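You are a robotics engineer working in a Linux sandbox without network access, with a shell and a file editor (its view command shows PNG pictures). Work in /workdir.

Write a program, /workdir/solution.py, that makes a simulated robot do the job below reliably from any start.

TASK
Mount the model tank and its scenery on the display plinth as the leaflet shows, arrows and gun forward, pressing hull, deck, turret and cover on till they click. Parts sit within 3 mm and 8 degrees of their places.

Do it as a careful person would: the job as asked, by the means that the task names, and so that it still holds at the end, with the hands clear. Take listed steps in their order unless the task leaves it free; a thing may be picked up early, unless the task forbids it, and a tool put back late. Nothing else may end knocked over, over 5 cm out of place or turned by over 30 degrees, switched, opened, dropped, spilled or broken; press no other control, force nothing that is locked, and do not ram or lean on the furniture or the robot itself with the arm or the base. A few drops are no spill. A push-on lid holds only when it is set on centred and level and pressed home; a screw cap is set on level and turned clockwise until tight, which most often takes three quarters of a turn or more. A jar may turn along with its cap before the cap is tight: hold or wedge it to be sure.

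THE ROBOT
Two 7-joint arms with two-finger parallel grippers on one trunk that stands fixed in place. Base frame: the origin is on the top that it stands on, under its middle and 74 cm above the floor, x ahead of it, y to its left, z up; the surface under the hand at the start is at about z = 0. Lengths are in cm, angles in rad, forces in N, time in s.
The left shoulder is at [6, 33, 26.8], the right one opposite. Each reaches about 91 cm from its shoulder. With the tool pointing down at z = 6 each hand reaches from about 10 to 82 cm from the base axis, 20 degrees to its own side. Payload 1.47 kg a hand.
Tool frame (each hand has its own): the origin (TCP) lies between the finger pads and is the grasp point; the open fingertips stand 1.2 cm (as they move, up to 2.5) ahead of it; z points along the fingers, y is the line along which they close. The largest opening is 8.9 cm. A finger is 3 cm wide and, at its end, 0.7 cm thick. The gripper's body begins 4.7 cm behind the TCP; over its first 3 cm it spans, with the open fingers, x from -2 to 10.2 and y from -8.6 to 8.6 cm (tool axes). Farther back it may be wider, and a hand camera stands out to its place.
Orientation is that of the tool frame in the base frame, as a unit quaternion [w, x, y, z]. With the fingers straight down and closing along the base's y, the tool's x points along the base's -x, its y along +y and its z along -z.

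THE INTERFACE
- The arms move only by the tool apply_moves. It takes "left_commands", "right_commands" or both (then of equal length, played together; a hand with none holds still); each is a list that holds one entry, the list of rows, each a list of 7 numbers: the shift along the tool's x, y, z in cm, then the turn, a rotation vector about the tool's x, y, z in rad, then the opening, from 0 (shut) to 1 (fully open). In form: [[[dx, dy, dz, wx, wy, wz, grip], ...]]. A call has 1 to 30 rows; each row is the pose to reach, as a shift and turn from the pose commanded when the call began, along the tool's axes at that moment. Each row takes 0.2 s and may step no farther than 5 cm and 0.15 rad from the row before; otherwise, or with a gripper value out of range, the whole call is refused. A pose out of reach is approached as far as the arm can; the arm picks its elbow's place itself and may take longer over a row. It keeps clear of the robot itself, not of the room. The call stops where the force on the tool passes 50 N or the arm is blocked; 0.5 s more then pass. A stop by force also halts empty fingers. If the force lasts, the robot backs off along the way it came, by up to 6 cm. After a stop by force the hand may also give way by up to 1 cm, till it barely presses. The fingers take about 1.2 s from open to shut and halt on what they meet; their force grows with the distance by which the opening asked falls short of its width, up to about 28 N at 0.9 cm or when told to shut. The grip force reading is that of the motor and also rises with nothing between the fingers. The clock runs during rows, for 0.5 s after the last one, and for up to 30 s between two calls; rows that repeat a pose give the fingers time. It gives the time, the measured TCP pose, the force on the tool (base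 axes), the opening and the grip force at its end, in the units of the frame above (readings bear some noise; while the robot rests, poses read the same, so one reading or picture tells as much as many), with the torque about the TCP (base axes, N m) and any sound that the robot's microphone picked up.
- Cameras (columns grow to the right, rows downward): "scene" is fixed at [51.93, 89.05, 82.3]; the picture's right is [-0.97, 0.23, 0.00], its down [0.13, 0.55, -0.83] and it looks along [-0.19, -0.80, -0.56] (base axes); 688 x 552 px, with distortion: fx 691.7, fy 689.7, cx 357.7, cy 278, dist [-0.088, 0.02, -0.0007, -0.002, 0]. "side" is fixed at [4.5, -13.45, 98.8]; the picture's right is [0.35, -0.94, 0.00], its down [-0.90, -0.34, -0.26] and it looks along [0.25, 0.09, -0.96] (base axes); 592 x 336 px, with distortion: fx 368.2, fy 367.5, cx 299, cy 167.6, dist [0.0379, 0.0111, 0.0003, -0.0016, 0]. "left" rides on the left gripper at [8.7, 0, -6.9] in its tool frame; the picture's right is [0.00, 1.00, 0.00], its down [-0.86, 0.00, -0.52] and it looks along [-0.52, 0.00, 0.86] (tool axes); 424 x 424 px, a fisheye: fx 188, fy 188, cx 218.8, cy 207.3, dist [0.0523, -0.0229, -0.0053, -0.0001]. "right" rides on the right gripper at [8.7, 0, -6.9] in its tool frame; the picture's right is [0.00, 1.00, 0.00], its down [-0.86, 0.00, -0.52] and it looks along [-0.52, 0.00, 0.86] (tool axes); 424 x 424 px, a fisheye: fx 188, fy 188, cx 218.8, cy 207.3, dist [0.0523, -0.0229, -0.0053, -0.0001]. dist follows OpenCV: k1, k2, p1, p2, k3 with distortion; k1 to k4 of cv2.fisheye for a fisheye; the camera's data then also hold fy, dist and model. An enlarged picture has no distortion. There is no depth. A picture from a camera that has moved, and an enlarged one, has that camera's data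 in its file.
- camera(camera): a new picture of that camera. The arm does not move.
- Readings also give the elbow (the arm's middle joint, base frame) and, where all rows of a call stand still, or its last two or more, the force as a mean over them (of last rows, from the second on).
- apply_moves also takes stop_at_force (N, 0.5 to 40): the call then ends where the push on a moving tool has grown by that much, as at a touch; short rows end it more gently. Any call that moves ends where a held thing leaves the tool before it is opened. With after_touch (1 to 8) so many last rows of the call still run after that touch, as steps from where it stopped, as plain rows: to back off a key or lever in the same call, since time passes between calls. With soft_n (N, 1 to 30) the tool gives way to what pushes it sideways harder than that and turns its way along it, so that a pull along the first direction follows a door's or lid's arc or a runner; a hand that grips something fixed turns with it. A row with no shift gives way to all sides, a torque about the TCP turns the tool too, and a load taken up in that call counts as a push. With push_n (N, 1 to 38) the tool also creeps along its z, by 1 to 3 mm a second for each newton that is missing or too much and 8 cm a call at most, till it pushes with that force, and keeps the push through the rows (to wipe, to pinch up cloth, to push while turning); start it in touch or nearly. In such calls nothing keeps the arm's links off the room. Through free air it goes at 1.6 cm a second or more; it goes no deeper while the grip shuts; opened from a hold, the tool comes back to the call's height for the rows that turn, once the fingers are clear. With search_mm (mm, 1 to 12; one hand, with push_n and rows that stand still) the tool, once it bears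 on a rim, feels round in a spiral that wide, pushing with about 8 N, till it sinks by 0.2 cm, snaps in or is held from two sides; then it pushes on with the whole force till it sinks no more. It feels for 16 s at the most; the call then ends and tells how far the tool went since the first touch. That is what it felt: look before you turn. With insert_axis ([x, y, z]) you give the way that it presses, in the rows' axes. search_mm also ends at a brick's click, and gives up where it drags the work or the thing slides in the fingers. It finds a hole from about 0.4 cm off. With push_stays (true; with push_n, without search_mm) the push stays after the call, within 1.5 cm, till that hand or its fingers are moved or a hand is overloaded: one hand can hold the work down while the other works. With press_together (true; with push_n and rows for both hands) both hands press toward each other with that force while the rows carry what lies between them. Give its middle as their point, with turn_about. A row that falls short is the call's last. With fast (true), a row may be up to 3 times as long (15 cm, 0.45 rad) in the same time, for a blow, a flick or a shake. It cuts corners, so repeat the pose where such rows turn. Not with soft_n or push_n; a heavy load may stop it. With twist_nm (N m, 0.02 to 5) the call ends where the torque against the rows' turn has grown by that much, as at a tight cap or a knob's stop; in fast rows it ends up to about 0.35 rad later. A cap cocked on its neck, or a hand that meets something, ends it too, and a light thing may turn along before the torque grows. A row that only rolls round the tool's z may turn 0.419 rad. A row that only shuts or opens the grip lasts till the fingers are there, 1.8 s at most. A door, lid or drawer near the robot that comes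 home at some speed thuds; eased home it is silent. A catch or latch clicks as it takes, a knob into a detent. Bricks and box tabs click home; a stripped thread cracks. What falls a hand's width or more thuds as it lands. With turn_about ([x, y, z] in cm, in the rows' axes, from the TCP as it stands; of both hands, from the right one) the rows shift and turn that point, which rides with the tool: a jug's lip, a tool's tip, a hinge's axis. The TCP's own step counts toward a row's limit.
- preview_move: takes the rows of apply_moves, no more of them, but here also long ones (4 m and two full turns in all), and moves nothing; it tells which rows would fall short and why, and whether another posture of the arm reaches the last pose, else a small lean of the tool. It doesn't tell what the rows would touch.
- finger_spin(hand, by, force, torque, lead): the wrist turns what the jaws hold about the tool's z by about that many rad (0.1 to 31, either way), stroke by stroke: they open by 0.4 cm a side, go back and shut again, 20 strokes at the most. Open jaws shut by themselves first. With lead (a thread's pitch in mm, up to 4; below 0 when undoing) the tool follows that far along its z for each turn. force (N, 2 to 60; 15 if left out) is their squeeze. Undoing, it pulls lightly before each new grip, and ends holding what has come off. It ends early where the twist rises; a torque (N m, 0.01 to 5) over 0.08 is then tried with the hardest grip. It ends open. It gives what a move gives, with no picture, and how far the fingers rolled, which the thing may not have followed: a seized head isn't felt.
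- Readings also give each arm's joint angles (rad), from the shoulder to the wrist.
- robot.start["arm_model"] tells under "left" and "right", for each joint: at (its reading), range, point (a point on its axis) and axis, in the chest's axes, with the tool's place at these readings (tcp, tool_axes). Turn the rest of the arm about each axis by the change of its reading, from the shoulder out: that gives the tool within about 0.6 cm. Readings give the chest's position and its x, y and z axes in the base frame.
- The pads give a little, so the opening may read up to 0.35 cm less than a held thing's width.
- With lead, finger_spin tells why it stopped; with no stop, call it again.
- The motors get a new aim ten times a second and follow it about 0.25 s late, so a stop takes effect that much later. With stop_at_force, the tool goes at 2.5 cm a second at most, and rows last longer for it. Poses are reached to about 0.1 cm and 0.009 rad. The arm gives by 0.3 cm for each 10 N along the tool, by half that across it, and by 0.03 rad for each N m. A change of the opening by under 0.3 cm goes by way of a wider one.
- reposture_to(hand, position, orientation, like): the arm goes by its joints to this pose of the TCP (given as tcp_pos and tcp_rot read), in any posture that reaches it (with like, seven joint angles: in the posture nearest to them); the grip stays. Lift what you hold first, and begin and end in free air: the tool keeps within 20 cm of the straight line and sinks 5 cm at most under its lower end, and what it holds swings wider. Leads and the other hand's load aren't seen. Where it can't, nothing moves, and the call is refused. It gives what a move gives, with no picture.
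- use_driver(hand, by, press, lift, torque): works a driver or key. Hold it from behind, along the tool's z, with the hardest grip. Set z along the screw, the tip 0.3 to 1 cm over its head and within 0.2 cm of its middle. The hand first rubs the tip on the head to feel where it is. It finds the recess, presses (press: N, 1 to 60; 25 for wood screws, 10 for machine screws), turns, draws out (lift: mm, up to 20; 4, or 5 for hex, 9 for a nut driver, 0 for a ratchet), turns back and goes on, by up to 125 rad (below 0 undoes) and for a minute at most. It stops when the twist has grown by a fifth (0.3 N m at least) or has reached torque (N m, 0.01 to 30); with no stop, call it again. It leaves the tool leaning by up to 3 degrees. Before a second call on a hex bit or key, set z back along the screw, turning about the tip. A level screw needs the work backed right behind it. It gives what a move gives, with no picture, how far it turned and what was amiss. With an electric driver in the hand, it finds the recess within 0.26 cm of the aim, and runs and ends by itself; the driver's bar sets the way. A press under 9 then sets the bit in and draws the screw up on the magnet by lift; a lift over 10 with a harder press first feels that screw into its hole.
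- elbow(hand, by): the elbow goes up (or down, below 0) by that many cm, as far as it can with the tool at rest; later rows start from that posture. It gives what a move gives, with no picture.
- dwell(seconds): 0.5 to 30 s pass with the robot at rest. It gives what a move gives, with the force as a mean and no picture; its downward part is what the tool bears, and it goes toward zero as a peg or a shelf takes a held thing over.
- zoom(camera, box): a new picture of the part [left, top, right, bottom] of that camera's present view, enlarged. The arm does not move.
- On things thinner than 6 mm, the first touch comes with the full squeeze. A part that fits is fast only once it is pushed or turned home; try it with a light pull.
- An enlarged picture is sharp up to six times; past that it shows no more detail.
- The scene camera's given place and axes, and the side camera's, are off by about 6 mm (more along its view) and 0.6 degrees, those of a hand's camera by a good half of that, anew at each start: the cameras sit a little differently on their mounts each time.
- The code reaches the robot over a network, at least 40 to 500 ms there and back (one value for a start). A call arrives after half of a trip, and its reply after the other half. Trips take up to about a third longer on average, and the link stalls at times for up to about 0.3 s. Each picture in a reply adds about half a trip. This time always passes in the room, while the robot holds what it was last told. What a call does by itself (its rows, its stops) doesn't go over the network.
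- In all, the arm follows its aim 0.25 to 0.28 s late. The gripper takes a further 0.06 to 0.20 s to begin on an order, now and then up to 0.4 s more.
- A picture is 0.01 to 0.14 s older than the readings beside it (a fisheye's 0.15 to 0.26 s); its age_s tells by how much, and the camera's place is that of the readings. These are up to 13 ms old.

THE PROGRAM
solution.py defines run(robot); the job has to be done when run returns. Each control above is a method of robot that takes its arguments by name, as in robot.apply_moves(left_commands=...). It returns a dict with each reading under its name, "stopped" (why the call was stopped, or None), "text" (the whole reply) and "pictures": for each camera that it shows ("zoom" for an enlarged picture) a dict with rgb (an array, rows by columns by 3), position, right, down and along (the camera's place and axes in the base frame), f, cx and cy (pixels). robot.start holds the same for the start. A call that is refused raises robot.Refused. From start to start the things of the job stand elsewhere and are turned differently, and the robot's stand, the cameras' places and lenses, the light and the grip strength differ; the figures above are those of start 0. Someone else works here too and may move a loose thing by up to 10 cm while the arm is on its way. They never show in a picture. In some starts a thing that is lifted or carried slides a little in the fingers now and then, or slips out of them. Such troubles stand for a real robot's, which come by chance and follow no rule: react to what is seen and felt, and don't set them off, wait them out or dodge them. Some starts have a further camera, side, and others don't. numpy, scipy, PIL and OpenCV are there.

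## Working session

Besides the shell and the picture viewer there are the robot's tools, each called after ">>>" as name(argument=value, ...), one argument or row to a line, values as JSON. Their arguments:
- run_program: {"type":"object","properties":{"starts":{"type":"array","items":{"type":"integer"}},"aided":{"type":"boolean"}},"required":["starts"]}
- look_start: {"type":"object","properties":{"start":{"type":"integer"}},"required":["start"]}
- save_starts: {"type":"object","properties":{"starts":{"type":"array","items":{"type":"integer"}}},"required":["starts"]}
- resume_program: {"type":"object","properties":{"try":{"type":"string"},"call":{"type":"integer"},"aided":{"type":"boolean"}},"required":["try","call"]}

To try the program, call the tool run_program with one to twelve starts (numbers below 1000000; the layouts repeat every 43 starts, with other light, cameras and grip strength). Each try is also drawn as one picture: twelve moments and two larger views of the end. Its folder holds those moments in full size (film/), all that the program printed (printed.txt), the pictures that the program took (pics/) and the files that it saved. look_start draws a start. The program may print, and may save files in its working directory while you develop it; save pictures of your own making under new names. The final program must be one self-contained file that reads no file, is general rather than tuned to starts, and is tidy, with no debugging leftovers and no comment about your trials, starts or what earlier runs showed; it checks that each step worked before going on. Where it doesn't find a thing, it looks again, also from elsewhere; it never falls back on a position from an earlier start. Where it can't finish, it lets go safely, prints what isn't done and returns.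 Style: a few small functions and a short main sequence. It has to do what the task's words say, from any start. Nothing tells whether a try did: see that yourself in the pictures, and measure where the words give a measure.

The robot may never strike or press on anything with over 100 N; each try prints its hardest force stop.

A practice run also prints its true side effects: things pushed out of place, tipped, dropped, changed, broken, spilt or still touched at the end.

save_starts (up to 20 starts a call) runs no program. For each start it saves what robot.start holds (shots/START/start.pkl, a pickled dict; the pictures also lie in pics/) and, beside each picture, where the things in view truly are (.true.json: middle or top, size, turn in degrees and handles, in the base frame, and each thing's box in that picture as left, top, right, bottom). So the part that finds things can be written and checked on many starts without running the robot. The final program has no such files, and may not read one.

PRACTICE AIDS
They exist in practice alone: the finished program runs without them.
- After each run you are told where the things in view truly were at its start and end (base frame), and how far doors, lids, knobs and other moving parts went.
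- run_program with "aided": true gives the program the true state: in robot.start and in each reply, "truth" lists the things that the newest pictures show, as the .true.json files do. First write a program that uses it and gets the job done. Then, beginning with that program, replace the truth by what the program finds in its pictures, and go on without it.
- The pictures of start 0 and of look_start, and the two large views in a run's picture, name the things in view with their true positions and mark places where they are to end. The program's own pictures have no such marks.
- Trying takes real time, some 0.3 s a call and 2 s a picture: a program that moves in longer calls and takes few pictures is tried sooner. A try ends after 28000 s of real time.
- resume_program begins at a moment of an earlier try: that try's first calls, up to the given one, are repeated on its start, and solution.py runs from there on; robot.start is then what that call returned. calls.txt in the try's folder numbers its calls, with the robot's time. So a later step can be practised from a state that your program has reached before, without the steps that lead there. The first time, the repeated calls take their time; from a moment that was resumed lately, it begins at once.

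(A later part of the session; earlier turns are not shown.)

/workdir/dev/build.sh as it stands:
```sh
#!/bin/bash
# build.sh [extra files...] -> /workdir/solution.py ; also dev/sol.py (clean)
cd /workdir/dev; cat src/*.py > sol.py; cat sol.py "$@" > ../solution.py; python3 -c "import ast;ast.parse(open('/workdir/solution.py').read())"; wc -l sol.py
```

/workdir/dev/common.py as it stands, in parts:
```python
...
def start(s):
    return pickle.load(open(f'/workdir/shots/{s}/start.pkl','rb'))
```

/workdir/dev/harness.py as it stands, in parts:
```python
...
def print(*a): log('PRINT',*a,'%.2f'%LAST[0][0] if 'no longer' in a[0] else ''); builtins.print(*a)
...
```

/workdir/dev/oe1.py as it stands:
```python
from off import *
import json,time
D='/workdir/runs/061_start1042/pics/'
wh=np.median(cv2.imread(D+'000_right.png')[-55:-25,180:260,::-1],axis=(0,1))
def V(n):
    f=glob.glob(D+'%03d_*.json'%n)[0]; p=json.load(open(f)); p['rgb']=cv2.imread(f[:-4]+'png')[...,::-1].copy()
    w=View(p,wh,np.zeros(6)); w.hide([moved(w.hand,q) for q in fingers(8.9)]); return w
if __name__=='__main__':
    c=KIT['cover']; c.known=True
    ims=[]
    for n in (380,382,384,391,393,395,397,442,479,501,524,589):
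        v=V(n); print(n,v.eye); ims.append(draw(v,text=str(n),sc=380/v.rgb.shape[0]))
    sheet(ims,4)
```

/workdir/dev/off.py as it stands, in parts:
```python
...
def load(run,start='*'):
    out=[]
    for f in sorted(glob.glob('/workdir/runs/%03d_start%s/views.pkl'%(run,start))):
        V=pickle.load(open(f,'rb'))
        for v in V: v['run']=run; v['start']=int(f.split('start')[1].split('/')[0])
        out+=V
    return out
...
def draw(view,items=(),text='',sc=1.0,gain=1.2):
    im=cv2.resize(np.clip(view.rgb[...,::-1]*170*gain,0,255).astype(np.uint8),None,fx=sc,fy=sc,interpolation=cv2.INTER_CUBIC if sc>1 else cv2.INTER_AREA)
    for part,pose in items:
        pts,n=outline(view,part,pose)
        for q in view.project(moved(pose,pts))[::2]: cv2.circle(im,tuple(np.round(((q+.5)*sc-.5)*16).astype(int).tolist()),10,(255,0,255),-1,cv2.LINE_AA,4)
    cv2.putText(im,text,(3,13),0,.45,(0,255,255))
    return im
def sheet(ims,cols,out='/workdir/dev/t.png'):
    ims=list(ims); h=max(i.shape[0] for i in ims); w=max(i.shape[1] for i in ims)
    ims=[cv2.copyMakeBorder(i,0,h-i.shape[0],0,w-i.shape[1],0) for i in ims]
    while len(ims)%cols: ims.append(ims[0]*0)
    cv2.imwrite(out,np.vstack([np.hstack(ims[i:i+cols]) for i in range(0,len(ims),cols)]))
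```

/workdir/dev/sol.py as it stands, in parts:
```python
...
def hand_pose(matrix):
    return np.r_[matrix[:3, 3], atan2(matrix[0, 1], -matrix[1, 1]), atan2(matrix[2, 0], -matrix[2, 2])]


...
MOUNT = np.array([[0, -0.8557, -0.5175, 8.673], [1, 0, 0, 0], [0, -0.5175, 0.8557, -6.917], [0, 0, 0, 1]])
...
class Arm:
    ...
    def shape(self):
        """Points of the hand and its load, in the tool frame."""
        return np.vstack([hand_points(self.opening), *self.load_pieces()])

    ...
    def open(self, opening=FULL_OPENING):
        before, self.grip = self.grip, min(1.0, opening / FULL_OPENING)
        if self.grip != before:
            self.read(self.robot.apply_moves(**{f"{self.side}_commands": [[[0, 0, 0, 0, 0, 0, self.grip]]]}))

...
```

>>> run_program(
  starts=[1049,1050,1051,1052,1053,1054,1055,1056,1057,1058,1059,1060],
)

```text
start 1049: the program ran to its end; ended at 591 s after 289 calls; force stops 0; side effects: none; picture: runs/068_start1049/film.png
truly, at the start (base frame, cm): display plinth middle [30.7, -21.1, 1.2], turned -179.0 degrees; miniature brick wall middle [38.4, -37.8, 1.2], turned 155.0 degrees; name plate middle [38.5, -44.6, 1.0], turned -63.0 degrees; miniature fir tree middle [31.2, -29.0, 2.1], turned 117.0 degrees; miniature oil drums middle [48.8, -24.3, 0.9], turned -75.0 degrees; tracked lower hull middle [28.6, -50.3, 0.9], turned -67.0 degrees; model deck middle [48.2, -51.9, 0.5], turned 37.0 degrees; model turret middle [15.1, -46.9, 0.7], turned 44.0 degrees; clear display cover middle [31.2, -1.2, 2.9], turned -15.0 degrees; toy tank carton middle [67.0, 9.1, 15.0], turned -92.0 degrees; display case leaflet middle [64.7, -26.9, 13.3], turned -90.0 degrees; toy tank carton middle [67.0, 9.5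, 5.0], turned -89.0 degrees; turret roof middle [36.5, 25.1, 0.8], turned -84.0 degrees; commander figure middle [45.0, 26.0, 1.7], turned -90.0 degrees; toy turret middle [27.0, 25.1, 1.0], turned -95.0 degrees
truly, at the end (base frame, cm): display plinth middle [31.0, -21.0, 1.2], turned -180.0 degrees; miniature brick wall middle [38.2, -22.7, 2.5], turned -180.0 degrees; name plate middle [37.9, -19.2, 2.3], turned 0.0 degrees; miniature fir tree middle [22.9, -22.3, 3.4], turned 174.0 degrees; miniature oil drums middle [23.1, -19.7, 2.2], turned 180.0 degrees; tracked lower hull middle [30.2, -21.0, 2.7], turned -180.0 degrees; model deck middle [30.2, -21.0, 3.8], turned 180.0 degrees; model turret middle [33.3, -21.0, 4.6], turned -180.0 degrees; clear display cover middle [31.0, -21.0, 3.9], turned 0.0 degrees; toy tank leaflet middle [63.9, 45.5, 13.3], turned -90.0 degrees
Setback: the turret did not show at the expected place.
All parts are mounted.

start 1050: the program ran to its end; ended at 592 s after 287 calls; force stops 0; side effects: none; picture: runs/068_start1050/film.png
truly, at the start (base frame, cm): display plinth middle [29.2, -6.4, 1.2], turned 167.0 degrees; miniature brick wall middle [42.7, -17.8, 1.2], turned 88.0 degrees; name plate middle [41.7, -27.7, 1.0], turned -136.0 degrees; miniature fir tree middle [45.8, -1.7, 2.1], turned -38.0 degrees; miniature oil drums middle [41.2, -40.5, 0.9], turned -6.0 degrees; tracked lower hull middle [20.5, -30.1, 0.9], turned -14.0 degrees; model deck middle [22.9, -20.7, 0.5], turned 146.0 degrees; model turret middle [35.1, -36.0, 0.7], turned -101.0 degrees; clear display cover middle [28.0, 9.9, 2.9], turned -35.0 degrees; display case leaflet middle [63.6, -14.0, 13.3],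 turned -91.0 degrees; toy tank carton middle [67.0, 24.1, 15.0], turned -92.0 degrees; toy tank carton middle [67.0, 24.5, 5.0], turned -89.0 degrees
truly, at the end (base frame, cm): display plinth middle [29.5, -6.4, 1.2], turned 167.0 degrees; miniature brick wall middle [36.1, -9.7, 2.5], turned -13.0 degrees; name plate middle [36.6, -6.3, 2.3], turned 167.0 degrees; miniature fir tree middle [21.2, -5.9, 3.4], turned -109.0 degrees; miniature oil drums middle [22.0, -3.4, 2.2], turned -13.0 degrees; tracked lower hull middle [28.7, -6.3, 2.7], turned 166.0 degrees; model deck middle [28.7, -6.3, 3.8], turned 167.0 degrees; model turret middle [31.6, -7.0, 4.6], turned 166.0 degrees; clear display cover middle [29.5, -6.4, 3.9], turned 167.0 degrees; toy tank leaflet middle [63.9, 60.5, 13.3], turned -90.0 degrees
Setback: the cover did not show at the expected place.
All parts are mounted.

start 1051: the program ran to its end; ended at 645 s after 313 calls; force stops 0; side effects: none; picture: runs/068_start1051/film.png
truly, at the start (base frame, cm): display plinth middle [27.6, -37.1, 1.2], turned 6.0 degrees; miniature brick wall middle [49.4, -64.9, 1.2], turned -64.0 degrees; name plate middle [42.8, -21.0, 1.0], turned -51.0 degrees; miniature fir tree middle [48.8, -39.9, 2.1], turned -156.0 degrees; miniature oil drums middle [44.2, -63.3, 0.9], turned 57.0 degrees; tracked lower hull middle [24.1, -49.2, 0.9], turned -33.0 degrees; model deck middle [17.1, -62.8, 0.5], turned -6.0 degrees; model turret middle [34.2, -71.2, 0.7], turned -32.0 degrees; clear display cover middle [19.1, -17.5, 2.9], turned -135.0 degrees; toy tank carton middle [67.0, -10.9, 15.0], turned -92.0 degrees; commander figure middle [45.0, 6.0, 1.7], turned -90.0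 degrees; turret roof middle [36.5, 5.1, 0.8], turned -84.0 degrees; toy tank carton middle [67.0, -10.5, 5.0], turned -89.0 degrees; toy turret middle [27.0, 5.1, 1.0], turned -95.0 degrees; toy tank chassis middle [28.5, 22.5, 3.0], turned -90.0 degrees; toy tank leaflet middle [63.9, 25.5, 13.3], turned -90.0 degrees
truly, at the end (base frame, cm): display plinth middle [28.2, -37.2, 1.2], turned 5.0 degrees; miniature brick wall middle [20.9, -36.2, 2.5], turned -175.0 degrees; name plate middle [21.5, -39.7, 2.3], turned -175.0 degrees; miniature fir tree middle [36.1, -35.2, 3.4], turned -108.0 degrees; miniature oil drums middle [36.3, -37.7, 2.2], turned -174.0 degrees; tracked lower hull middle [29.0, -37.2, 2.7], turned 5.0 degrees; model deck middle [29.0, -37.2, 3.8], turned 5.0 degrees; model turret middle [26.0, -37.4, 4.6], turned 5.0 degrees; clear display cover middle [28.2, -37.2, 3.9], turned -175.0 degrees
Setback: the hull did not show at the expected place.
All parts are mounted.

start 1052: the program ran to its end; ended at 596 s after 300 calls; force stops 0; side effects: none; picture: runs/068_start1052/film.png
truly, at the start (base frame, cm): display plinth middle [24.4, -7.6, 1.2], turned -92.0 degrees; miniature brick wall middle [42.6, -20.4, 1.2], turned 130.0 degrees; name plate middle [37.8, -21.2, 1.0], turned 60.0 degrees; miniature fir tree middle [27.3, -30.2, 2.1], turned -105.0 degrees; miniature oil drums middle [49.2, -20.9, 0.9], turned -122.0 degrees; tracked lower hull middle [16.0, -21.0, 0.9], turned -101.0 degrees; model deck middle [39.2, -8.1, 0.5], turned 117.0 degrees; model turret middle [52.9, -33.8, 0.7], turned 168.0 degrees; clear display cover middle [39.8, 8.9, 2.9], turned 124.0 degrees; display case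 leaflet middle [62.3, -6.9, 13.3], turned -89.0 degrees; toy tank carton middle [67.0, 29.1, 15.0], turned -92.0 degrees
truly, at the end (base frame, cm): display plinth middle [24.7, -7.3, 1.2], turned -92.0 degrees; miniature brick wall middle [26.7, -0.2, 2.5], turned -92.0 degrees; name plate middle [23.2, -0.3, 2.3], turned 88.0 degrees; miniature fir tree middle [25.8, -15.5, 3.4], turned -133.0 degrees; miniature oil drums middle [23.2, -15.3, 2.2], turned 88.0 degrees; tracked lower hull middle [24.7, -8.1, 2.7], turned -92.0 degrees; model deck middle [24.7, -8.1, 3.8], turned -92.0 degrees; model turret middle [24.8, -5.0, 4.6], turned -91.0 degrees; clear display cover middle [24.7, -7.3, 3.9], turned 88.0 degrees; toy tank carton middle [67.0, 29.1, 15.0], turned -92.0 degrees; commander figure middle [45.0, 46.0, 1.7], turned -90.0 degrees
Setback: the right arm was stopped on its way.
Setback: the turret slipped out of the fingers.
All parts are mounted.

start 1053: the program ran to its end; ended at 1071 s after 489 calls; force stops 0; side effects: none; picture: runs/068_start1053/film.png
truly, at the start (base frame, cm): display plinth middle [21.9, -31.7, 1.2], turned 79.0 degrees; miniature brick wall middle [43.1, -44.8, 1.2], turned -57.0 degrees; name plate middle [24.3, -52.6, 1.0], turned -169.0 degrees; miniature fir tree middle [42.7, -13.2, 2.1], turned 115.0 degrees; miniature oil drums middle [49.2, -47.8, 0.9], turned -155.0 degrees; tracked lower hull middle [12.9, -50.8, 0.9], turned 57.0 degrees; model deck middle [36.4, -33.1, 0.5], turned 79.0 degrees; model turret middle [32.4, -48.3, 0.7], turned -85.0 degrees; clear display cover middle [33.4, -9.0, 2.9], turned -89.0 degrees; toy tank carton middle [67.0, 9.1, 15.0], turned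 -92.0 degrees; display case leaflet middle [63.6, -26.8, 13.3], turned -89.0 degrees; toy tank carton middle [67.0, 9.5, 5.0], turned -89.0 degrees; turret roof middle [36.5, 25.1, 0.8], turned -84.0 degrees; commander figure middle [45.0, 26.0, 1.7], turned -90.0 degrees; toy turret middle [27.0, 25.1, 1.0], turned -95.0 degrees
truly, at the end (base frame, cm): display plinth middle [21.9, -32.0, 1.2], turned 79.0 degrees; miniature brick wall middle [18.8, -38.7, 2.5], turned 79.0 degrees; name plate middle [22.3, -39.1, 2.3], turned 79.0 degrees; miniature fir tree middle [22.2, -23.8, 3.4], turned 6.0 degrees; miniature oil drums middle [24.7, -24.4, 2.2], turned 79.0 degrees; tracked lower hull middle [22.0, -31.2, 2.7], turned 79.0 degrees; model deck middle [22.0, -31.2, 3.8], turned 79.0 degrees; model turret middle [21.5, -34.2, 4.6], turned 79.0 degrees; clear display cover middle [21.9, -32.0, 3.9], turned -101.0 degrees; toy tank leaflet middle [63.9, 45.5, 13.3], turned -90.0 degrees
Setback: the wall slipped out of the fingers.
Setback: the name plate slipped out of the fingers.
Setback: the right arm fell short.
Setback: the cover slipped out of the fingers.
All parts are mounted.

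start 1054: the program ran to its end; ended at 517 s after 265 calls; force stops 0; side effects: none; picture: runs/068_start1054/film.png
truly, at the start (base frame, cm): display plinth middle [27.4, -3.2, 1.2], turned -86.0 degrees; miniature brick wall middle [44.0, -7.1, 1.2], turned 146.0 degrees; name plate middle [19.6, -7.1, 1.0], turned 21.0 degrees; miniature fir tree middle [48.2, 17.4, 2.1], turned 171.0 degrees; miniature oil drums middle [42.3, -22.5, 0.9], turned 78.0 degrees; tracked lower hull middle [18.3, -26.1, 0.9], turned 76.0 degrees; model deck middle [30.1, -31.2, 0.5], turned 54.0 degrees; model turret middle [47.2, -32.2, 0.7], turned 119.0 degrees; clear display cover middle [29.8, 23.0, 2.9], turned 116.0 degrees; display case leaflet middle [64.6, -7.4, 13.3], turned -91.0 degrees; toy tank carton middle [67.0, 29.1, 15.0], turned -92.0 degrees; toy tank carton middle [67.0, 29.5, 5.0], turned -89.0 degrees
truly, at the end (base frame, cm): display plinth middle [27.5, -3.5, 1.2], turned -86.0 degrees; miniature brick wall middle [28.7, 3.8, 2.5], turned 94.0 degrees; name plate middle [25.2, 3.3, 2.3], turned 94.0 degrees; miniature fir tree middle [29.3, -11.5, 3.4], turned 95.0 degrees; miniature oil drums middle [26.8, -11.6, 2.2], turned 94.0 degrees; tracked lower hull middle [27.5, -4.3, 2.7], turned -86.0 degrees; model deck middle [27.5, -4.3, 3.8], turned -86.0 degrees; model turret middle [27.3, -1.3, 4.6], turned -86.0 degrees; clear display cover middle [27.5, -3.5, 3.9], turned 94.0 degrees; toy tank carton middle [67.0, 29.1, 15.0], turned -92.0 degrees; commander figure middle [45.0, 46.0, 1.7], turned -90.0 degrees
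All parts are mounted.

start 1055: the program ran to its end; ended at 685 s after 338 calls; force stops 0; side effects: none; picture: runs/068_start1055/film.png
truly, at the start (base frame, cm): display plinth middle [20.8, -3.7, 1.2], turned 91.0 degrees; miniature brick wall middle [45.7, -15.1, 1.2], turned 144.0 degrees; name plate middle [32.3, -11.4, 1.0], turned -171.0 degrees; miniature fir tree middle [42.2, -3.6, 2.1], turned -149.0 degrees; miniature oil drums middle [13.0, -9.6, 0.9], turned 67.0 degrees; tracked lower hull middle [25.7, -30.2, 0.9], turned 101.0 degrees; model deck middle [34.4, -19.9, 0.5], turned 2.0 degrees; model turret middle [38.8, -29.9, 0.7], turned -25.0 degrees; clear display cover middle [25.8, 18.1, 2.9], turned 150.0 degrees; display case leaflet middle [63.9, -12.5, 13.3], turned -90.0 degrees; toy tank carton middle [67.0, 24.1, 15.0], turned -92.0 degrees; toy tank carton middle [67.0, 24.5, 5.0], turned -89.0 degrees
truly, at the end (base frame, cm): display plinth middle [20.9, -3.4, 1.2], turned 91.0 degrees; miniature brick wall middle [19.2, -10.6, 2.5], turned 91.0 degrees; name plate middle [22.7, -10.2, 2.3], turned -90.0 degrees; miniature fir tree middle [19.5, 4.7, 3.4], turned -98.0 degrees; miniature oil drums middle [22.0, 4.7, 2.2], turned 91.0 degrees; tracked lower hull middle [20.8, -2.5, 2.7], turned 91.0 degrees; model deck middle [20.8, -2.6, 3.8], turned 90.0 degrees; model turret middle [21.0, -5.6, 4.6], turned 93.0 degrees; clear display cover middle [20.9, -3.4, 3.9], turned 91.0 degrees; toy tank leaflet middle [63.9, 60.5, 13.3], turned -90.0 degrees
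Setback: the right arm was stopped on its way.
Setback: the tree slipped out of the fingers.
All parts are mounted.

start 1056: the program ran to its end; ended at 778 s after 337 calls; force stops 0; side effects: none; picture: runs/068_start1056/film.png
truly, at the start (base frame, cm): display plinth middle [24.5, -22.4, 1.2], turned -91.0 degrees; miniature brick wall middle [34.5, -18.7, 1.2], turned -164.0 degrees; name plate middle [37.2, -6.9, 1.0], turned -59.0 degrees; miniature fir tree middle [32.3, -12.1, 2.1], turned 15.0 degrees; miniature oil drums middle [14.1, 20.9, 0.9], turned 62.0 degrees; tracked lower hull middle [0.2, -17.2, 0.9], turned 148.0 degrees; model deck middle [12.3, -21.7, 0.5], turned -85.0 degrees; model turret middle [43.1, -33.2, 0.7], turned 35.0 degrees; clear display cover middle [27.8, 13.7, 2.9], turned 87.0 degrees; display case leaflet middle [54.0, -5.5, 13.3], turned -89.0 degrees; toy tank carton middle [57.0, 29.1, 15.0], turned -92.0 degrees; toy tank carton middle [57.0, 29.5, 5.0], turned -89.0 degrees
truly, at the end (base frame, cm): display plinth middle [24.6, -21.9, 1.2], turned -91.0 degrees; miniature brick wall middle [26.3, -14.8, 2.5], turned -91.0 degrees; name plate middle [22.8, -15.0, 2.3], turned -91.0 degrees; miniature fir tree middle [25.8, -30.1, 3.4], turned -44.0 degrees; miniature oil drums middle [23.1, -30.0, 2.2], turned -91.0 degrees; tracked lower hull middle [24.5, -22.8, 2.7], turned -91.0 degrees; model deck middle [24.5, -22.7, 3.8], turned -91.0 degrees; model turret middle [24.6, -19.7, 4.6], turned -91.0 degrees; clear display cover middle [24.6, -21.9, 3.9], turned 89.0 degrees; toy tank carton middle [57.0, 29.1, 15.0], turned -92.0 degrees; toy tank leaflet middle [53.9,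 65.5, 13.3], turned -90.0 degrees
Setback: the left arm fell short.
Setback: the cover slipped out of the fingers.
All parts are mounted.

start 1057: the program ran to its end; ended at 1105 s after 516 calls; force stops 0; side effects: none; picture: runs/068_start1057/film.png
truly, at the start (base frame, cm): display plinth middle [15.1, -17.3, 1.2], turned 7.0 degrees; miniature brick wall middle [24.5, -26.6, 1.2], turned 10.0 degrees; name plate middle [48.0, -11.0, 1.0], turned -144.0 degrees; miniature fir tree middle [32.2, -7.3, 2.1], turned 132.0 degrees; miniature oil drums middle [39.9, -14.9, 0.9], turned 174.0 degrees; tracked lower hull middle [20.8, -39.7, 0.9], turned -136.0 degrees; model deck middle [43.9, -23.9, 0.5], turned -38.0 degrees; model turret middle [39.4, -36.2, 0.7], turned 68.0 degrees; clear display cover middle [35.5, 2.8, 2.9], turned -172.0 degrees; toy tank carton middle [67.0, 19.1, 15.0], turned -92.0 degrees; display case leaflet middle [63.5, -15.1, 13.3], turned -90.0 degrees; toy tank carton middle [67.0, 19.5, 5.0], turned -89.0 degrees
truly, at the end (base frame, cm): display plinth middle [16.4, -17.0, 1.2], turned 7.0 degrees; miniature brick wall middle [9.1, -16.3, 2.5], turned 7.0 degrees; name plate middle [9.9, -19.7, 2.3], turned 7.0 degrees; miniature fir tree middle [24.3, -14.7, 3.4], turned -162.0 degrees; miniature oil drums middle [24.5, -17.3, 2.2], turned 7.0 degrees; tracked lower hull middle [17.3, -16.9, 2.7], turned 8.0 degrees; model deck middle [17.2, -16.9, 3.8], turned 7.0 degrees; model turret middle [14.2, -17.3, 4.6], turned 8.0 degrees; clear display cover middle [16.4, -17.0, 3.9], turned -173.0 degrees; toy tank leaflet middle [63.9, 55.5, 13.3], turned -90.0 degrees
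Setback: the wall slipped out of the fingers.
Setback: the name plate did not go into its seat.
Setback: the name plate slipped out of the fingers.
All parts are mounted.

start 1058: the program ran to its end; ended at 663 s after 301 calls; force stops 0; side effects: none; picture: runs/068_start1058/film.png
truly, at the start (base frame, cm): display plinth middle [30.4, -12.3, 1.2], turned -90.0 degrees; miniature brick wall middle [23.4, -20.9, 1.2], turned 121.0 degrees; name plate middle [10.7, -22.0, 1.0], turned 85.0 degrees; miniature fir tree middle [38.4, -18.2, 2.1], turned 138.0 degrees; miniature oil drums middle [31.8, 2.8, 0.9], turned 178.0 degrees; tracked lower hull middle [31.2, -30.1, 0.9], turned 70.0 degrees; model deck middle [16.6, -10.8, 0.5], turned 159.0 degrees; model turret middle [46.1, -15.7, 0.7], turned -109.0 degrees; clear display cover middle [29.7, 22.0, 2.9], turned -175.0 degrees; display case leaflet middle [62.3, -5.5, 13.3], turned -89.0 degrees; toy tank carton middle [67.0, 29.1, 15.0], turned -92.0 degrees; toy tank carton middle [67.0, 29.5, 5.0], turned -89.0 degrees
truly, at the end (base frame, cm): display plinth middle [30.2, -11.8, 1.2], turned -90.0 degrees; miniature brick wall middle [32.0, -4.6, 2.5], turned 90.0 degrees; name plate middle [28.5, -4.9, 2.3], turned 90.0 degrees; miniature fir tree middle [31.5, -19.9, 3.4], turned 79.0 degrees; miniature oil drums middle [28.9, -19.8, 2.2], turned -90.0 degrees; tracked lower hull middle [30.2, -12.6, 2.7], turned -90.0 degrees; model deck middle [30.2, -12.6, 3.8], turned -90.0 degrees; model turret middle [30.3, -9.5, 4.6], turned -91.0 degrees; clear display cover middle [30.2, -11.8, 3.9], turned -90.0 degrees; toy tank carton middle [67.0, 29.1, 15.0],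 turned -92.0 degrees; commander figure middle [45.0, 46.0, 1.7], turned -90.0 degrees
Setback: the turret slipped out of the fingers.
All parts are mounted.

start 1059: the program ran to its end; ended at 614 s after 268 calls; force stops 0; side effects: none; picture: runs/068_start1059/film.png
truly, at the start (base frame, cm): display plinth middle [34.9, -33.0, 1.2], turned 22.0 degrees; miniature brick wall middle [43.0, -50.9, 1.2], turned -111.0 degrees; name plate middle [9.9, -61.3, 1.0], turned 27.0 degrees; miniature fir tree middle [44.2, -15.4, 2.1], turned -152.0 degrees; miniature oil drums middle [37.6, -45.6, 0.9], turned 11.0 degrees; tracked lower hull middle [48.5, -59.3, 0.9], turned 178.0 degrees; model deck middle [18.1, -48.0, 0.5], turned 89.0 degrees; model turret middle [33.8, -63.6, 0.7], turned -47.0 degrees; clear display cover middle [31.0, -14.8, 2.9], turned -152.0 degrees; toy tank carton middle [67.0, -0.9, 15.0], turned -92.0 degrees; toy tank carton middle [67.0, -0.5, 5.0], turned -89.0 degrees; commander figure middle [45.0, 16.0, 1.7], turned -90.0 degrees; turret roof middle [36.5, 15.1, 0.8], turned -84.0 degrees; display case leaflet middle [64.9, -36.9, 13.3], turned -90.0 degrees; toy turret middle [27.0, 15.1, 1.0], turned -95.0 degrees
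truly, at the end (base frame, cm): display plinth middle [35.1, -33.1, 1.2], turned 21.0 degrees; miniature brick wall middle [27.8, -34.1, 2.5], turned 21.0 degrees; name plate middle [29.3, -37.3, 2.3], turned -159.0 degrees; miniature fir tree middle [42.2, -28.9, 3.4], turned -19.0 degrees; miniature oil drums middle [43.0, -31.4, 2.2], turned 21.0 degrees; tracked lower hull middle [35.9, -32.8, 2.7], turned 21.0 degrees; model deck middle [35.8, -32.8, 3.8], turned 21.0 degrees; model turret middle [33.0, -33.9, 4.6], turned 21.0 degrees; clear display cover middle [35.1, -33.1, 3.9], turned -159.0 degrees; toy tank leaflet middle [63.9, 35.5, 13.3], turned -90.0 degrees
All parts are mounted.

start 1060: the program ran to its end; ended at 713 s after 347 calls; force stops 0; side effects: none; picture: runs/068_start1060/film.png
truly, at the start (base frame, cm): display plinth middle [26.3, -7.4, 1.2], turned 20.0 degrees; miniature brick wall middle [39.0, 4.6, 1.2], turned -65.0 degrees; name plate middle [12.1, -12.7, 1.0], turned 101.0 degrees; miniature fir tree middle [45.9, -5.0, 2.1], turned -69.0 degrees; miniature oil drums middle [27.3, 4.5, 0.9], turned 159.0 degrees; tracked lower hull middle [20.7, -31.7, 0.9], turned -88.0 degrees; model deck middle [27.6, -32.3, 0.5], turned -78.0 degrees; model turret middle [45.0, -25.9, 0.7], turned 66.0 degrees; clear display cover middle [36.4, 18.7, 2.9], turned 84.0 degrees; display case leaflet middle [63.6, -9.6, 13.3], turned -90.0 degrees; toy tank carton middle [67.0, 29.1, 15.0], turned -92.0 degrees
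truly, at the end (base frame, cm): display plinth middle [26.4, -7.5, 1.2], turned 20.0 degrees; miniature brick wall middle [19.1, -8.4, 2.5], turned -160.0 degrees; name plate middle [20.6, -11.6, 2.3], turned 20.0 degrees; miniature fir tree middle [33.6, -3.5, 3.4], turned -124.0 degrees; miniature oil drums middle [34.4, -6.0, 2.2], turned -160.0 degrees; tracked lower hull middle [27.2, -7.3, 2.7], turned 20.0 degrees; model deck middle [27.2, -7.3, 3.8], turned 21.0 degrees; model turret middle [24.3, -8.3, 4.6], turned 20.0 degrees; clear display cover middle [26.4, -7.5, 3.9], turned 20.0 degrees; toy tank carton middle [67.0, 29.1, 15.0], turned -92.0 degrees; commander figure middle [45.0, 46.0, 1.7], turned -90.0 degrees
All parts are mounted.
```

```bash
cd /workdir; cat > dev/seq.py <<'E'
# picture-taking calls of a run, with the hand's pose
from off import *
import json
D=glob.glob('/workdir/runs/%03d_start%s/'%(int(sys.argv[1]),sys.argv[2]))[0]
calls=[l.split() for l in open(D+'calls.txt')]
pics=[f for f in sorted(glob.glob(D+'pics/*.json')) if '000_' not in f and 'true' not in f]
lo,hi=map(int,sys.argv[3:5]); it=iter(pics); line=''; last=0
for c in calls:
    n=int(c[0]); t=float(c[1]); k=c[3]
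    if k in('zoom','camera'):
        f=next(it,None)
        if f is None: break
        p=json.load(open(f)); N=np.eye(4); N[:3]=np.transpose([p[q] for q in('right','down','along','position')])
        if lo<=n<=hi: print(line,n,k,f.split('/')[-1][:3],hand_pose(N@inv(MOUNT)).round(1).tolist())
        line=''
    else: line+='%s%.1f '%('' if k=='apply_moves' else k[:3],t-last)
    last=t
E
cd dev; python3 seq.py 68 1052 49 260; echo; python3 seq.py 68 1055 49 240
```

```text
2.7  49 zoom 064 [27.0, 12.9, 26.9, 1.6, 0.0]
pre1.2 4.8 6.8  53 zoom 070 [26.4, -7.3, 9.7, -3.0, -0.0]
pre0.2 4.0  56 zoom 073 [17.4, -13.1, 14.3, 1.7, -0.0]
pre0.3 elb1.5 2.6  60 zoom 078 [33.1, -10.3, 13.9, 1.7, -0.0]
pre0.2 3.9  63 zoom 081 [24.0, -8.5, 10.0, 0.9, 0.0]
pre0.2 4.1  66 zoom 085 [19.2, -0.3, 14.2, 0.1, 0.0]
pre0.2 4.0  69 zoom 088 [24.2, -5.7, 9.9, -1.4, -0.0]
2.2 pre0.1 2.7  73 zoom 093 [42.9, -20.5, 10.2, -0.9, -0.0]
1.4 3.7  76 zoom 096 [42.3, -20.3, 3.6, -0.9, -0.0]
2.0 1.4 1.4 1.6 2.1 6.2  83 zoom 105 [26.1, -0.3, 10.4, 1.5, 0.0]
1.4 3.5 1.2 4.7 1.8 2.4 4.6 1.1 1.0 1.8 1.1 pre0.1 2.7  97 zoom 121 [37.9, -21.5, 9.9, 1.1, 0.0]
1.4 3.7  100 zoom 125 [37.7, -21.1, 3.6, 1.0, 0.0]
2.0 1.5 1.3 1.7 2.0 3.9  107 zoom 133 [22.9, -0.3, 10.7, 1.5, -0.0]
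1.4 3.4 1.3 3.9 1.8 2.1 4.7 1.1 1.5 1.9 1.3 pre0.1 6.6 1.5  122 zoom 150 [49.2, -21.0, 9.9, -2.1, 0.0]
1.4 3.7  125 zoom 154 [49.2, -20.7, 3.7, -2.1, 0.0]
2.0 1.5 1.3 1.7 2.0 6.7 1.4  133 zoom 163 [22.9, -15.3, 10.6, 1.5, -0.0]
1.5 3.4 1.2 4.8 1.8 1.9 4.7 1.4 1.2 1.8 1.5 pre0.1 3.9  147 zoom 178 [27.3, -30.2, 9.9, 0.5, 0.0]
1.6 3.6  150 zoom 182 [27.1, -30.1, 3.7, 0.4, -0.0]
2.0 1.5 1.3 1.7 2.0 2.6  157 zoom 189 [25.6, -15.4, 10.5, -0.0, -0.0]
1.4 3.4 1.3 4.1 1.8 4.5 1.2 1.9 1.9 5.6  168 zoom 202 [27.0, -17.8, 26.9, 1.6, 0.0]
 169 zoom 203 [27.0, -17.8, 26.9, 1.6, 0.0]
 170 zoom 204 [27.0, -17.8, 26.9, 1.6, 0.0]
 171 zoom 205 [27.0, -17.8, 26.9, 1.6, 0.0]
 172 zoom 206 [27.0, -17.8, 26.9, 1.6, 0.0]
1.5 pre0.1 2.5 6.7  177 zoom 212 [16.4, -21.2, 9.8, 1.4, -0.2]
1.5 5.0  180 zoom 215 [15.9, -21.1, 3.7, 1.4, -0.2]
2.0 2.0 0.8 1.6 2.1 elb1.6 2.6  188 zoom 224 [24.5, -7.9, 10.6, 1.5, -0.2]
1.5 3.4 4.6 1.4 2.8 1.0 1.0 1.9 1.4 pre0.1 6.3  200 zoom 237 [39.2, -8.2, 9.6, -1.1, 0.0]
1.4 3.6  203 zoom 240 [39.2, -7.9, 3.4, -1.1, 0.0]
2.0 1.4 0.9 1.6 2.0 6.3  210 zoom 247 [24.7, -8.0, 10.2, 1.5, -0.0]
1.4 2.7 4.8 1.4 1.9 4.7 1.4 1.2 1.7 1.8 pre0.1 5.0  223 zoom 262 [49.8, -33.3, 10.2, -0.2, 0.2]
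1.4 3.6  226 zoom 265 [49.9, -33.2, 3.5, -0.2, 0.2]
2.0 1.2 1.4 1.7 2.1 2.5 1.2 1.3 1.2 1.8 4.5  238 camera 278 [27.1, -46.8, 27.2, 1.6, 0.0]
elb2.2 2.6  241 zoom 281 [26.9, -31.7, 27.0, 1.6, 0.0]
2.7  243 zoom 283 [26.8, -19.3, 26.9, 1.6, -0.0]
3.7  245 zoom 285 [27.1, -17.9, 26.8, 1.6, -0.0]
 246 zoom 286 [27.1, -17.9, 26.8, 1.6, -0.0]
 247 zoom 287 [27.1, -17.9, 26.8, 1.6, -0.0]
 248 zoom 288 [27.1, -17.9, 26.8, 1.6, -0.0]
 249 zoom 289 [27.1, -17.9, 26.8, 1.6, -0.0]
1.6 pre0.1 4.9 6.6  254 zoom 295 [42.1, -32.2, 9.9, -0.0, 0.2]
1.5 3.6  257 zoom 298 [42.2, -32.3, 3.7, 0.0, 0.2]

pre1.3 4.9 6.6  52 zoom 069 [23.0, -3.8, 9.9, -2.9, -0.0]
pre0.2 4.1  55 zoom 072 [14.6, -10.4, 13.9, 1.9, 0.0]
pre0.2 2.7  58 zoom 076 [29.8, -5.4, 13.7, 1.9, 0.0]
pre0.3 3.8  61 zoom 079 [20.5, -4.9, 10.2, 1.1, -0.0]
pre0.3 4.0  64 zoom 083 [14.9, 2.2, 14.3, 0.3, -0.0]
pre0.2 4.1  67 zoom 086 [20.2, -2.1, 9.8, -1.2, -0.0]
2.3 pre0.2 6.6 1.5  72 zoom 092 [45.9, -15.4, 9.9, 2.5, -0.0]
1.5 3.7  75 zoom 095 [45.9, -15.1, 3.7, 2.5, -0.0]
2.1 1.5 1.4 1.6 2.1 3.9  82 zoom 104 [19.3, -11.1, 10.6, 1.6, 0.0]
1.5 3.5 1.2 4.7 1.8 2.2 4.7 0.9 1.1 1.9 1.1 pre0.1 3.9  96 zoom 120 [32.4, -11.9, 9.9, 0.2, 0.0]
1.5 3.7  99 zoom 124 [32.2, -11.4, 3.7, 0.2, -0.0]
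2.1 1.4 1.4 1.7 2.0 3.9  106 zoom 132 [22.8, -10.5, 10.7, 1.6, -0.0]
1.4 3.5 1.2 3.7 1.9 2.7 4.7 1.2 1.2 1.9 1.3 pre0.1 2.7  120 zoom 148 [13.2, -10.0, 10.0, 1.1, -0.0]
1.5 4.0  123 zoom 151 [13.0, -9.6, 3.7, 1.2, 0.0]
2.1 1.4 1.4 1.7 2.0 2.7  130 zoom 159 [22.1, 4.3, 10.6, 1.6, -0.0]
1.4 3.5 1.2 5.3 1.9 2.2 4.7 1.2 1.2 1.9 1.6 pre0.2 2.7  144 zoom 175 [42.3, -3.8, 9.9, 1.6, -0.0]
1.6 3.7  147 zoom 178 [42.3, -3.6, 3.7, 1.8, -0.0]
2.1 1.5 1.3 2.2 2.1 3.7 1.8 1.2 1.3 1.9 4.4  159 camera 192 [27.1, -2.6, 27.1, 1.6, -0.0]
3.9  161 zoom 194 [27.0, 5.3, 27.0, 1.6, -0.0]
2.7  163 zoom 196 [27.0, 18.3, 27.0, 1.6, 0.0]
5.6  165 zoom 198 [26.9, -14.4, 27.1, 1.6, -0.0]
 166 zoom 199 [26.9, -14.4, 27.1, 1.6, -0.0]
 167 zoom 200 [26.9, -14.4, 27.1, 1.6, -0.0]
 168 zoom 201 [26.9, -14.4, 27.1, 1.6, -0.0]
6.4 pre0.1 6.7 1.3 6.6  174 zoom 208 [22.8, -4.3, 9.9, 2.8, 0.0]
pre0.3 4.0  177 zoom 212 [29.9, -3.1, 13.9, -2.0, -0.0]
pre0.2 4.1  180 zoom 215 [20.5, -2.7, 9.9, -1.2, 0.0]
pre0.3 4.1  183 zoom 218 [14.2, -9.6, 14.0, -0.4, -0.0]
pre0.3 2.7  186 zoom 221 [20.1, 5.2, 14.0, -0.4, -0.0]
pre0.3 4.1  189 zoom 224 [20.1, -5.3, 10.1, 1.1, 0.0]
2.0 pre0.2 6.8 2.6  194 zoom 230 [29.8, 5.0, 10.0, 3.0, 1.0]
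1.4 3.9  197 zoom 233 [29.5, 5.2, 3.3, 2.9, 1.0]
2.0 1.5 0.8 1.7 2.1 elb1.4 5.1 4.5 4.8 1.1 2.0 6.7 2.1 6.2  212 camera 250 [27.1, 4.2, 26.8, 1.6, -0.0]
3.9  214 zoom 252 [27.0, 12.7, 27.1, 1.6, 0.0]
4.0  216 zoom 254 [27.1, -11.5, 27.2, 1.6, 0.0]
3.7 pre0.1 4.9 6.7  221 zoom 260 [27.8, 4.8, 9.7, -0.1, -0.0]
1.4 3.7  224 zoom 263 [27.7, 5.1, 3.7, 0.0, -0.0]
2.1 1.4 1.4 1.7 2.0 2.7  231 zoom 270 [19.5, 4.6, 10.5, 0.0, 0.0]
```

```bash
cd /workdir/dev; python3 seq.py 68 1057 66 380; cat > ../solution.py <<'E'
def run(robot):
    print(robot.start["text"][:900])
E
```

```text
pre0.2 4.0  66 zoom 085 [12.0, -10.4, 14.0, 0.3, 0.0]
pre0.1 4.3  69 zoom 088 [17.2, -15.2, 9.9, -1.2, -0.0]
2.1 pre0.1 3.8  73 zoom 093 [24.5, -26.3, 10.3, 0.2, -0.4]
1.4 3.6  76 zoom 096 [24.4, -26.8, 4.1, 0.2, -0.4]
2.1 1.4 1.3 1.6 2.0 2.6  83 zoom 104 [7.8, -13.6, 11.3, 0.1, -0.3]
1.6 3.4 1.2 4.9 1.8 2.0 4.6 1.2 6.6 1.3 1.8 2.6  96 zoom 121 [8.0, -13.5, 11.3, 0.1, -0.3]
1.6 3.4 1.2 4.8 1.8 2.0 4.6 1.4 6.6 1.1 1.8 1.0 1.2 1.8 4.4  112 camera 139 [27.3, -24.7, 26.8, 1.6, 0.0]
3.8  114 zoom 142 [26.8, -16.6, 27.1, 1.6, -0.0]
2.7  116 zoom 144 [26.9, -3.4, 26.9, 1.6, -0.0]
12.6 pre0.1 3.6 6.5  121 zoom 150 [8.4, -16.5, 10.3, 0.1, -0.4]
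1.3 2.8 1.8 1.4 1.4 1.7 1.0 1.3 1.8 2.6 4.2 3.8 1.0 2.0 1.8 5.7  138 camera 169 [26.9, -39.6, 27.0, 1.6, -0.0]
3.7  140 zoom 172 [27.0, -43.3, 27.1, 1.6, 0.0]
elb1.7 3.8  143 zoom 175 [27.0, -19.3, 26.9, 1.6, 0.0]
3.8 pre0.1 4.8 6.5  148 zoom 181 [24.4, -26.4, 10.2, 0.0, -0.4]
1.4 3.7  151 zoom 184 [24.3, -26.3, 4.2, -0.0, -0.4]
2.0 1.5 1.3 1.6 2.0 2.6  158 zoom 191 [7.8, -13.5, 11.2, 0.1, -0.3]
1.6 3.9 1.2 4.6 1.9 2.3 4.6 1.2 1.5 1.8 1.1 pre0.0 4.2  172 zoom 207 [48.0, -10.7, 10.1, 0.6, 0.6]
1.4 3.7  175 zoom 210 [48.0, -11.0, 4.3, 0.6, 0.6]
1.9 1.5 1.3 1.6 2.0 6.2  182 zoom 218 [8.8, -17.1, 11.3, -3.0, 0.5]
2.0 3.4 1.2 3.8 1.8 2.0 4.6 1.2 6.6 1.3 1.8 2.6  195 zoom 232 [8.5, -19.7, 11.4, -3.0, 0.4]
1.3 3.5 1.2 3.8 1.8 2.3 4.6 1.0 6.7 1.2 1.8 2.6  208 zoom 247 [9.3, -19.7, 11.4, -3.0, 0.5]
1.4 3.4 1.2 4.0 1.8 1.7 4.6 1.0 6.7 1.0 1.8 1.2 3.6 1.2 1.2 2.0 3.2  226 camera 266 [27.1, -31.6, 27.2, 1.6, 0.0]
3.8  228 zoom 268 [27.0, -27.7, 26.9, 1.6, -0.0]
2.6  230 zoom 270 [27.0, -12.7, 26.9, 1.6, 0.0]
12.2 pre0.1 3.6 6.9  235 zoom 276 [21.3, -17.8, 9.6, 0.5, 0.0]
1.3 3.1 1.7 2.0 1.3 1.6 1.4 1.3 1.8 2.6 4.4 4.5 1.3 2.0 1.4 4.4  252 camera 294 [27.1, -24.8, 27.0, 1.6, 0.0]
3.8  254 zoom 296 [27.0, -25.3, 27.0, 1.6, 0.0]
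2.7  256 zoom 298 [27.0, -12.3, 27.0, 1.6, 0.0]
4.7  258 zoom 301 [27.0, -27.9, 26.9, 1.6, -0.0]
 259 zoom 302 [27.0, -27.9, 26.9, 1.6, -0.0]
2.3 pre0.1 3.6 6.9  264 zoom 307 [27.6, -25.2, 9.5, 0.8, -0.0]
1.4 3.8  267 zoom 310 [27.7, -25.3, 2.9, 0.8, -0.0]
2.0 2.0 1.3 1.6 2.0 2.6 4.3 5.0 1.5 2.0 1.4 3.2  280 camera 324 [27.0, -39.8, 27.1, 1.6, -0.0]
3.8  282 zoom 326 [27.0, -42.6, 27.1, 1.6, -0.0]
3.7  284 zoom 328 [27.1, -18.8, 26.9, 1.6, -0.0]
3.3 pre0.1 3.6 6.7  289 zoom 334 [30.3, -28.8, 9.7, 1.6, 1.1]
1.4 3.8  292 zoom 337 [30.3, -28.8, 3.0, 1.6, 1.1]
2.0 1.9 1.4 1.6 2.0 5.0 4.4 4.7 1.6 2.0 1.4 3.2  305 camera 351 [26.9, -31.6, 26.9, 1.6, -0.0]
3.8  307 zoom 353 [27.1, -37.6, 27.1, 1.6, -0.0]
2.7  309 zoom 355 [27.0, -22.7, 27.1, 1.6, -0.0]
3.7 pre0.1 4.8 6.5  314 zoom 360 [30.3, -27.0, 10.3, 0.0, -0.5]
1.4 3.6  317 zoom 363 [30.4, -27.2, 4.2, -0.0, -0.5]
2.0 1.5 1.3 1.6 2.0 2.7  324 zoom 371 [12.4, -16.9, 11.5, 0.1, -0.3]
1.8 3.4 1.2 5.0 1.8 2.2 4.6 1.1 1.0 1.8 1.3 pre0.1 6.2  338 zoom 385 [39.7, -14.4, 9.8, 3.1, -0.0]
1.4 3.6  341 zoom 388 [39.9, -14.9, 3.9, 3.0, 0.0]
2.0 1.4 1.4 1.6 2.0 6.2  348 zoom 396 [24.1, -17.5, 10.5, 0.1, -0.0]
1.4 3.4 1.2 4.7 1.8 2.1 4.7 1.1 1.5 1.8 1.5 pre0.1 2.6  362 zoom 411 [32.0, -6.9, 9.8, 0.5, -0.0]
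1.4 3.6  365 zoom 414 [32.1, -7.4, 3.7, 0.6, 0.0]
2.0 1.4 1.4 1.6 2.0 3.8  372 zoom 421 [24.1, -14.9, 10.4, 1.7, 0.0]
```

>>> resume_program(
  try="068_start1052",
  call=232,
)

```text
start 1052: the program ran to its end; ended at 469 s after 0 calls; force stops 0; side effects: none; picture: runs/069_start1052/film.png
truly, at the start (base frame, cm): display plinth middle [24.4, -7.6, 1.2], turned -92.0 degrees; miniature brick wall middle [42.6, -20.4, 1.2], turned 130.0 degrees; name plate middle [37.8, -21.2, 1.0], turned 60.0 degrees; miniature fir tree middle [27.3, -30.2, 2.1], turned -105.0 degrees; miniature oil drums middle [49.2, -20.9, 0.9], turned -122.0 degrees; tracked lower hull middle [16.0, -21.0, 0.9], turned -101.0 degrees; model deck middle [39.2, -8.1, 0.5], turned 117.0 degrees; model turret middle [52.9, -33.8, 0.7], turned 168.0 degrees; clear display cover middle [39.8, 8.9, 2.9], turned 124.0 degrees; display case leaflet middle [62.3, -6.9, 13.3], turned -89.0 degrees; toy tank carton middle [67.0, 29.1, 15.0], turned -92.0 degrees
truly, at the end (base frame, cm): display plinth middle [24.7, -7.2, 1.2], turned -92.0 degrees; miniature brick wall middle [26.6, 0.0, 2.5], turned -92.0 degrees; name plate middle [23.1, -0.2, 2.3], turned 88.0 degrees; miniature fir tree middle [25.7, -15.3, 3.4], turned -133.0 degrees; miniature oil drums middle [23.1, -15.1, 2.2], turned 88.0 degrees; tracked lower hull middle [24.7, -8.0, 2.7], turned -92.0 degrees; model deck middle [24.7, -8.0, 3.8], turned -92.0 degrees; model turret middle [45.2, -32.3, 0.7], turned -179.0 degrees; clear display cover middle [39.8, 8.9, 2.9], turned 124.0 degrees; display case leaflet middle [62.3, -6.9, 13.3], turned -89.0 degrees; toy tank carton middle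 [67.0, 29.1, 15.0], turned -92.0 degrees; commander figure middle [45.0, 46.0, 1.7], turned -90.0 degrees
time_s: 469.3
left_tcp_pos: [43.94, 47.95, 46.06]
left_tcp_rot: [-0.001, 1.0, -0.001, 0.0]
left_force: [0.5, 0.2, 0.1]
left_torque: [0.01, 0.01, -0.01]
left_width: 8.87
left_finger_force: 0.0
left_joint angles: [-0.024, -0.152, -0.304, 1.522, -0.047, 1.763, -0.335]
left_elbow: [6.46, 34.61, 56.34]
right_tcp_pos: [30.96, -30.59, 10.35]
right_tcp_rot: [-0.022, 0.969, 0.223, 0.106]
right_force: [0.4, 0.2, -0.2]
right_torque: [0.01, 0.0, -0.03]
right_width: 3.14
right_finger_force: 0.1
right_joint angles: [0.396, -0.873, -0.555, 3.115, -0.527, 0.679, -0.086]
right_elbow: [-11.12, -43.29, 49.12]
right joints allow a turn about the tool's z of: [3.84, -3.491]
chest position: [0.02, -0.0, 26.79]
chest axes: [[1.0, 0.0, 0.0], [0.0, 1.0, 0.0], [0.0, 0.0, 1.0]]
stopped in row 10 (right hand): the held thing left the tool; the commanded pose is now the measured one
```

```bash
cd /workdir/dev; ./build.sh; md5sum ../solution.py
```

```text
1298 sol.py
210b90965740ff2b43ab7f388d38fadb  ../solution.py
```

```bash
cd /workdir/dev; sed -i "s#061_start1042#068_start1057#" oe1.py; cat > a1.py <<'E'
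from oe1 import *
ims=[]
for n in (96,104,121,150,184,191,210,218,232,247,268,276,307,334,363,371):
    v=V(n); ims.append(draw(v,text=str(n),sc=400/v.rgb.shape[0]))
sheet(ims,4)
E
python3 a1.py; grep -l "go into" ../runs/0[45]*/printed.txt ../runs/06*/printed.txt | while read f; do s=$(echo $f | sed 's/.*start//; s#/.*##'); echo $f $((s%43)) $(grep -c "go into" $f); done
```

```text
../runs/045_start30/printed.txt 30 1
../runs/047_start28/printed.txt 28 1
../runs/051_start191/printed.txt 19 1
../runs/068_start1057/printed.txt 25 1
```

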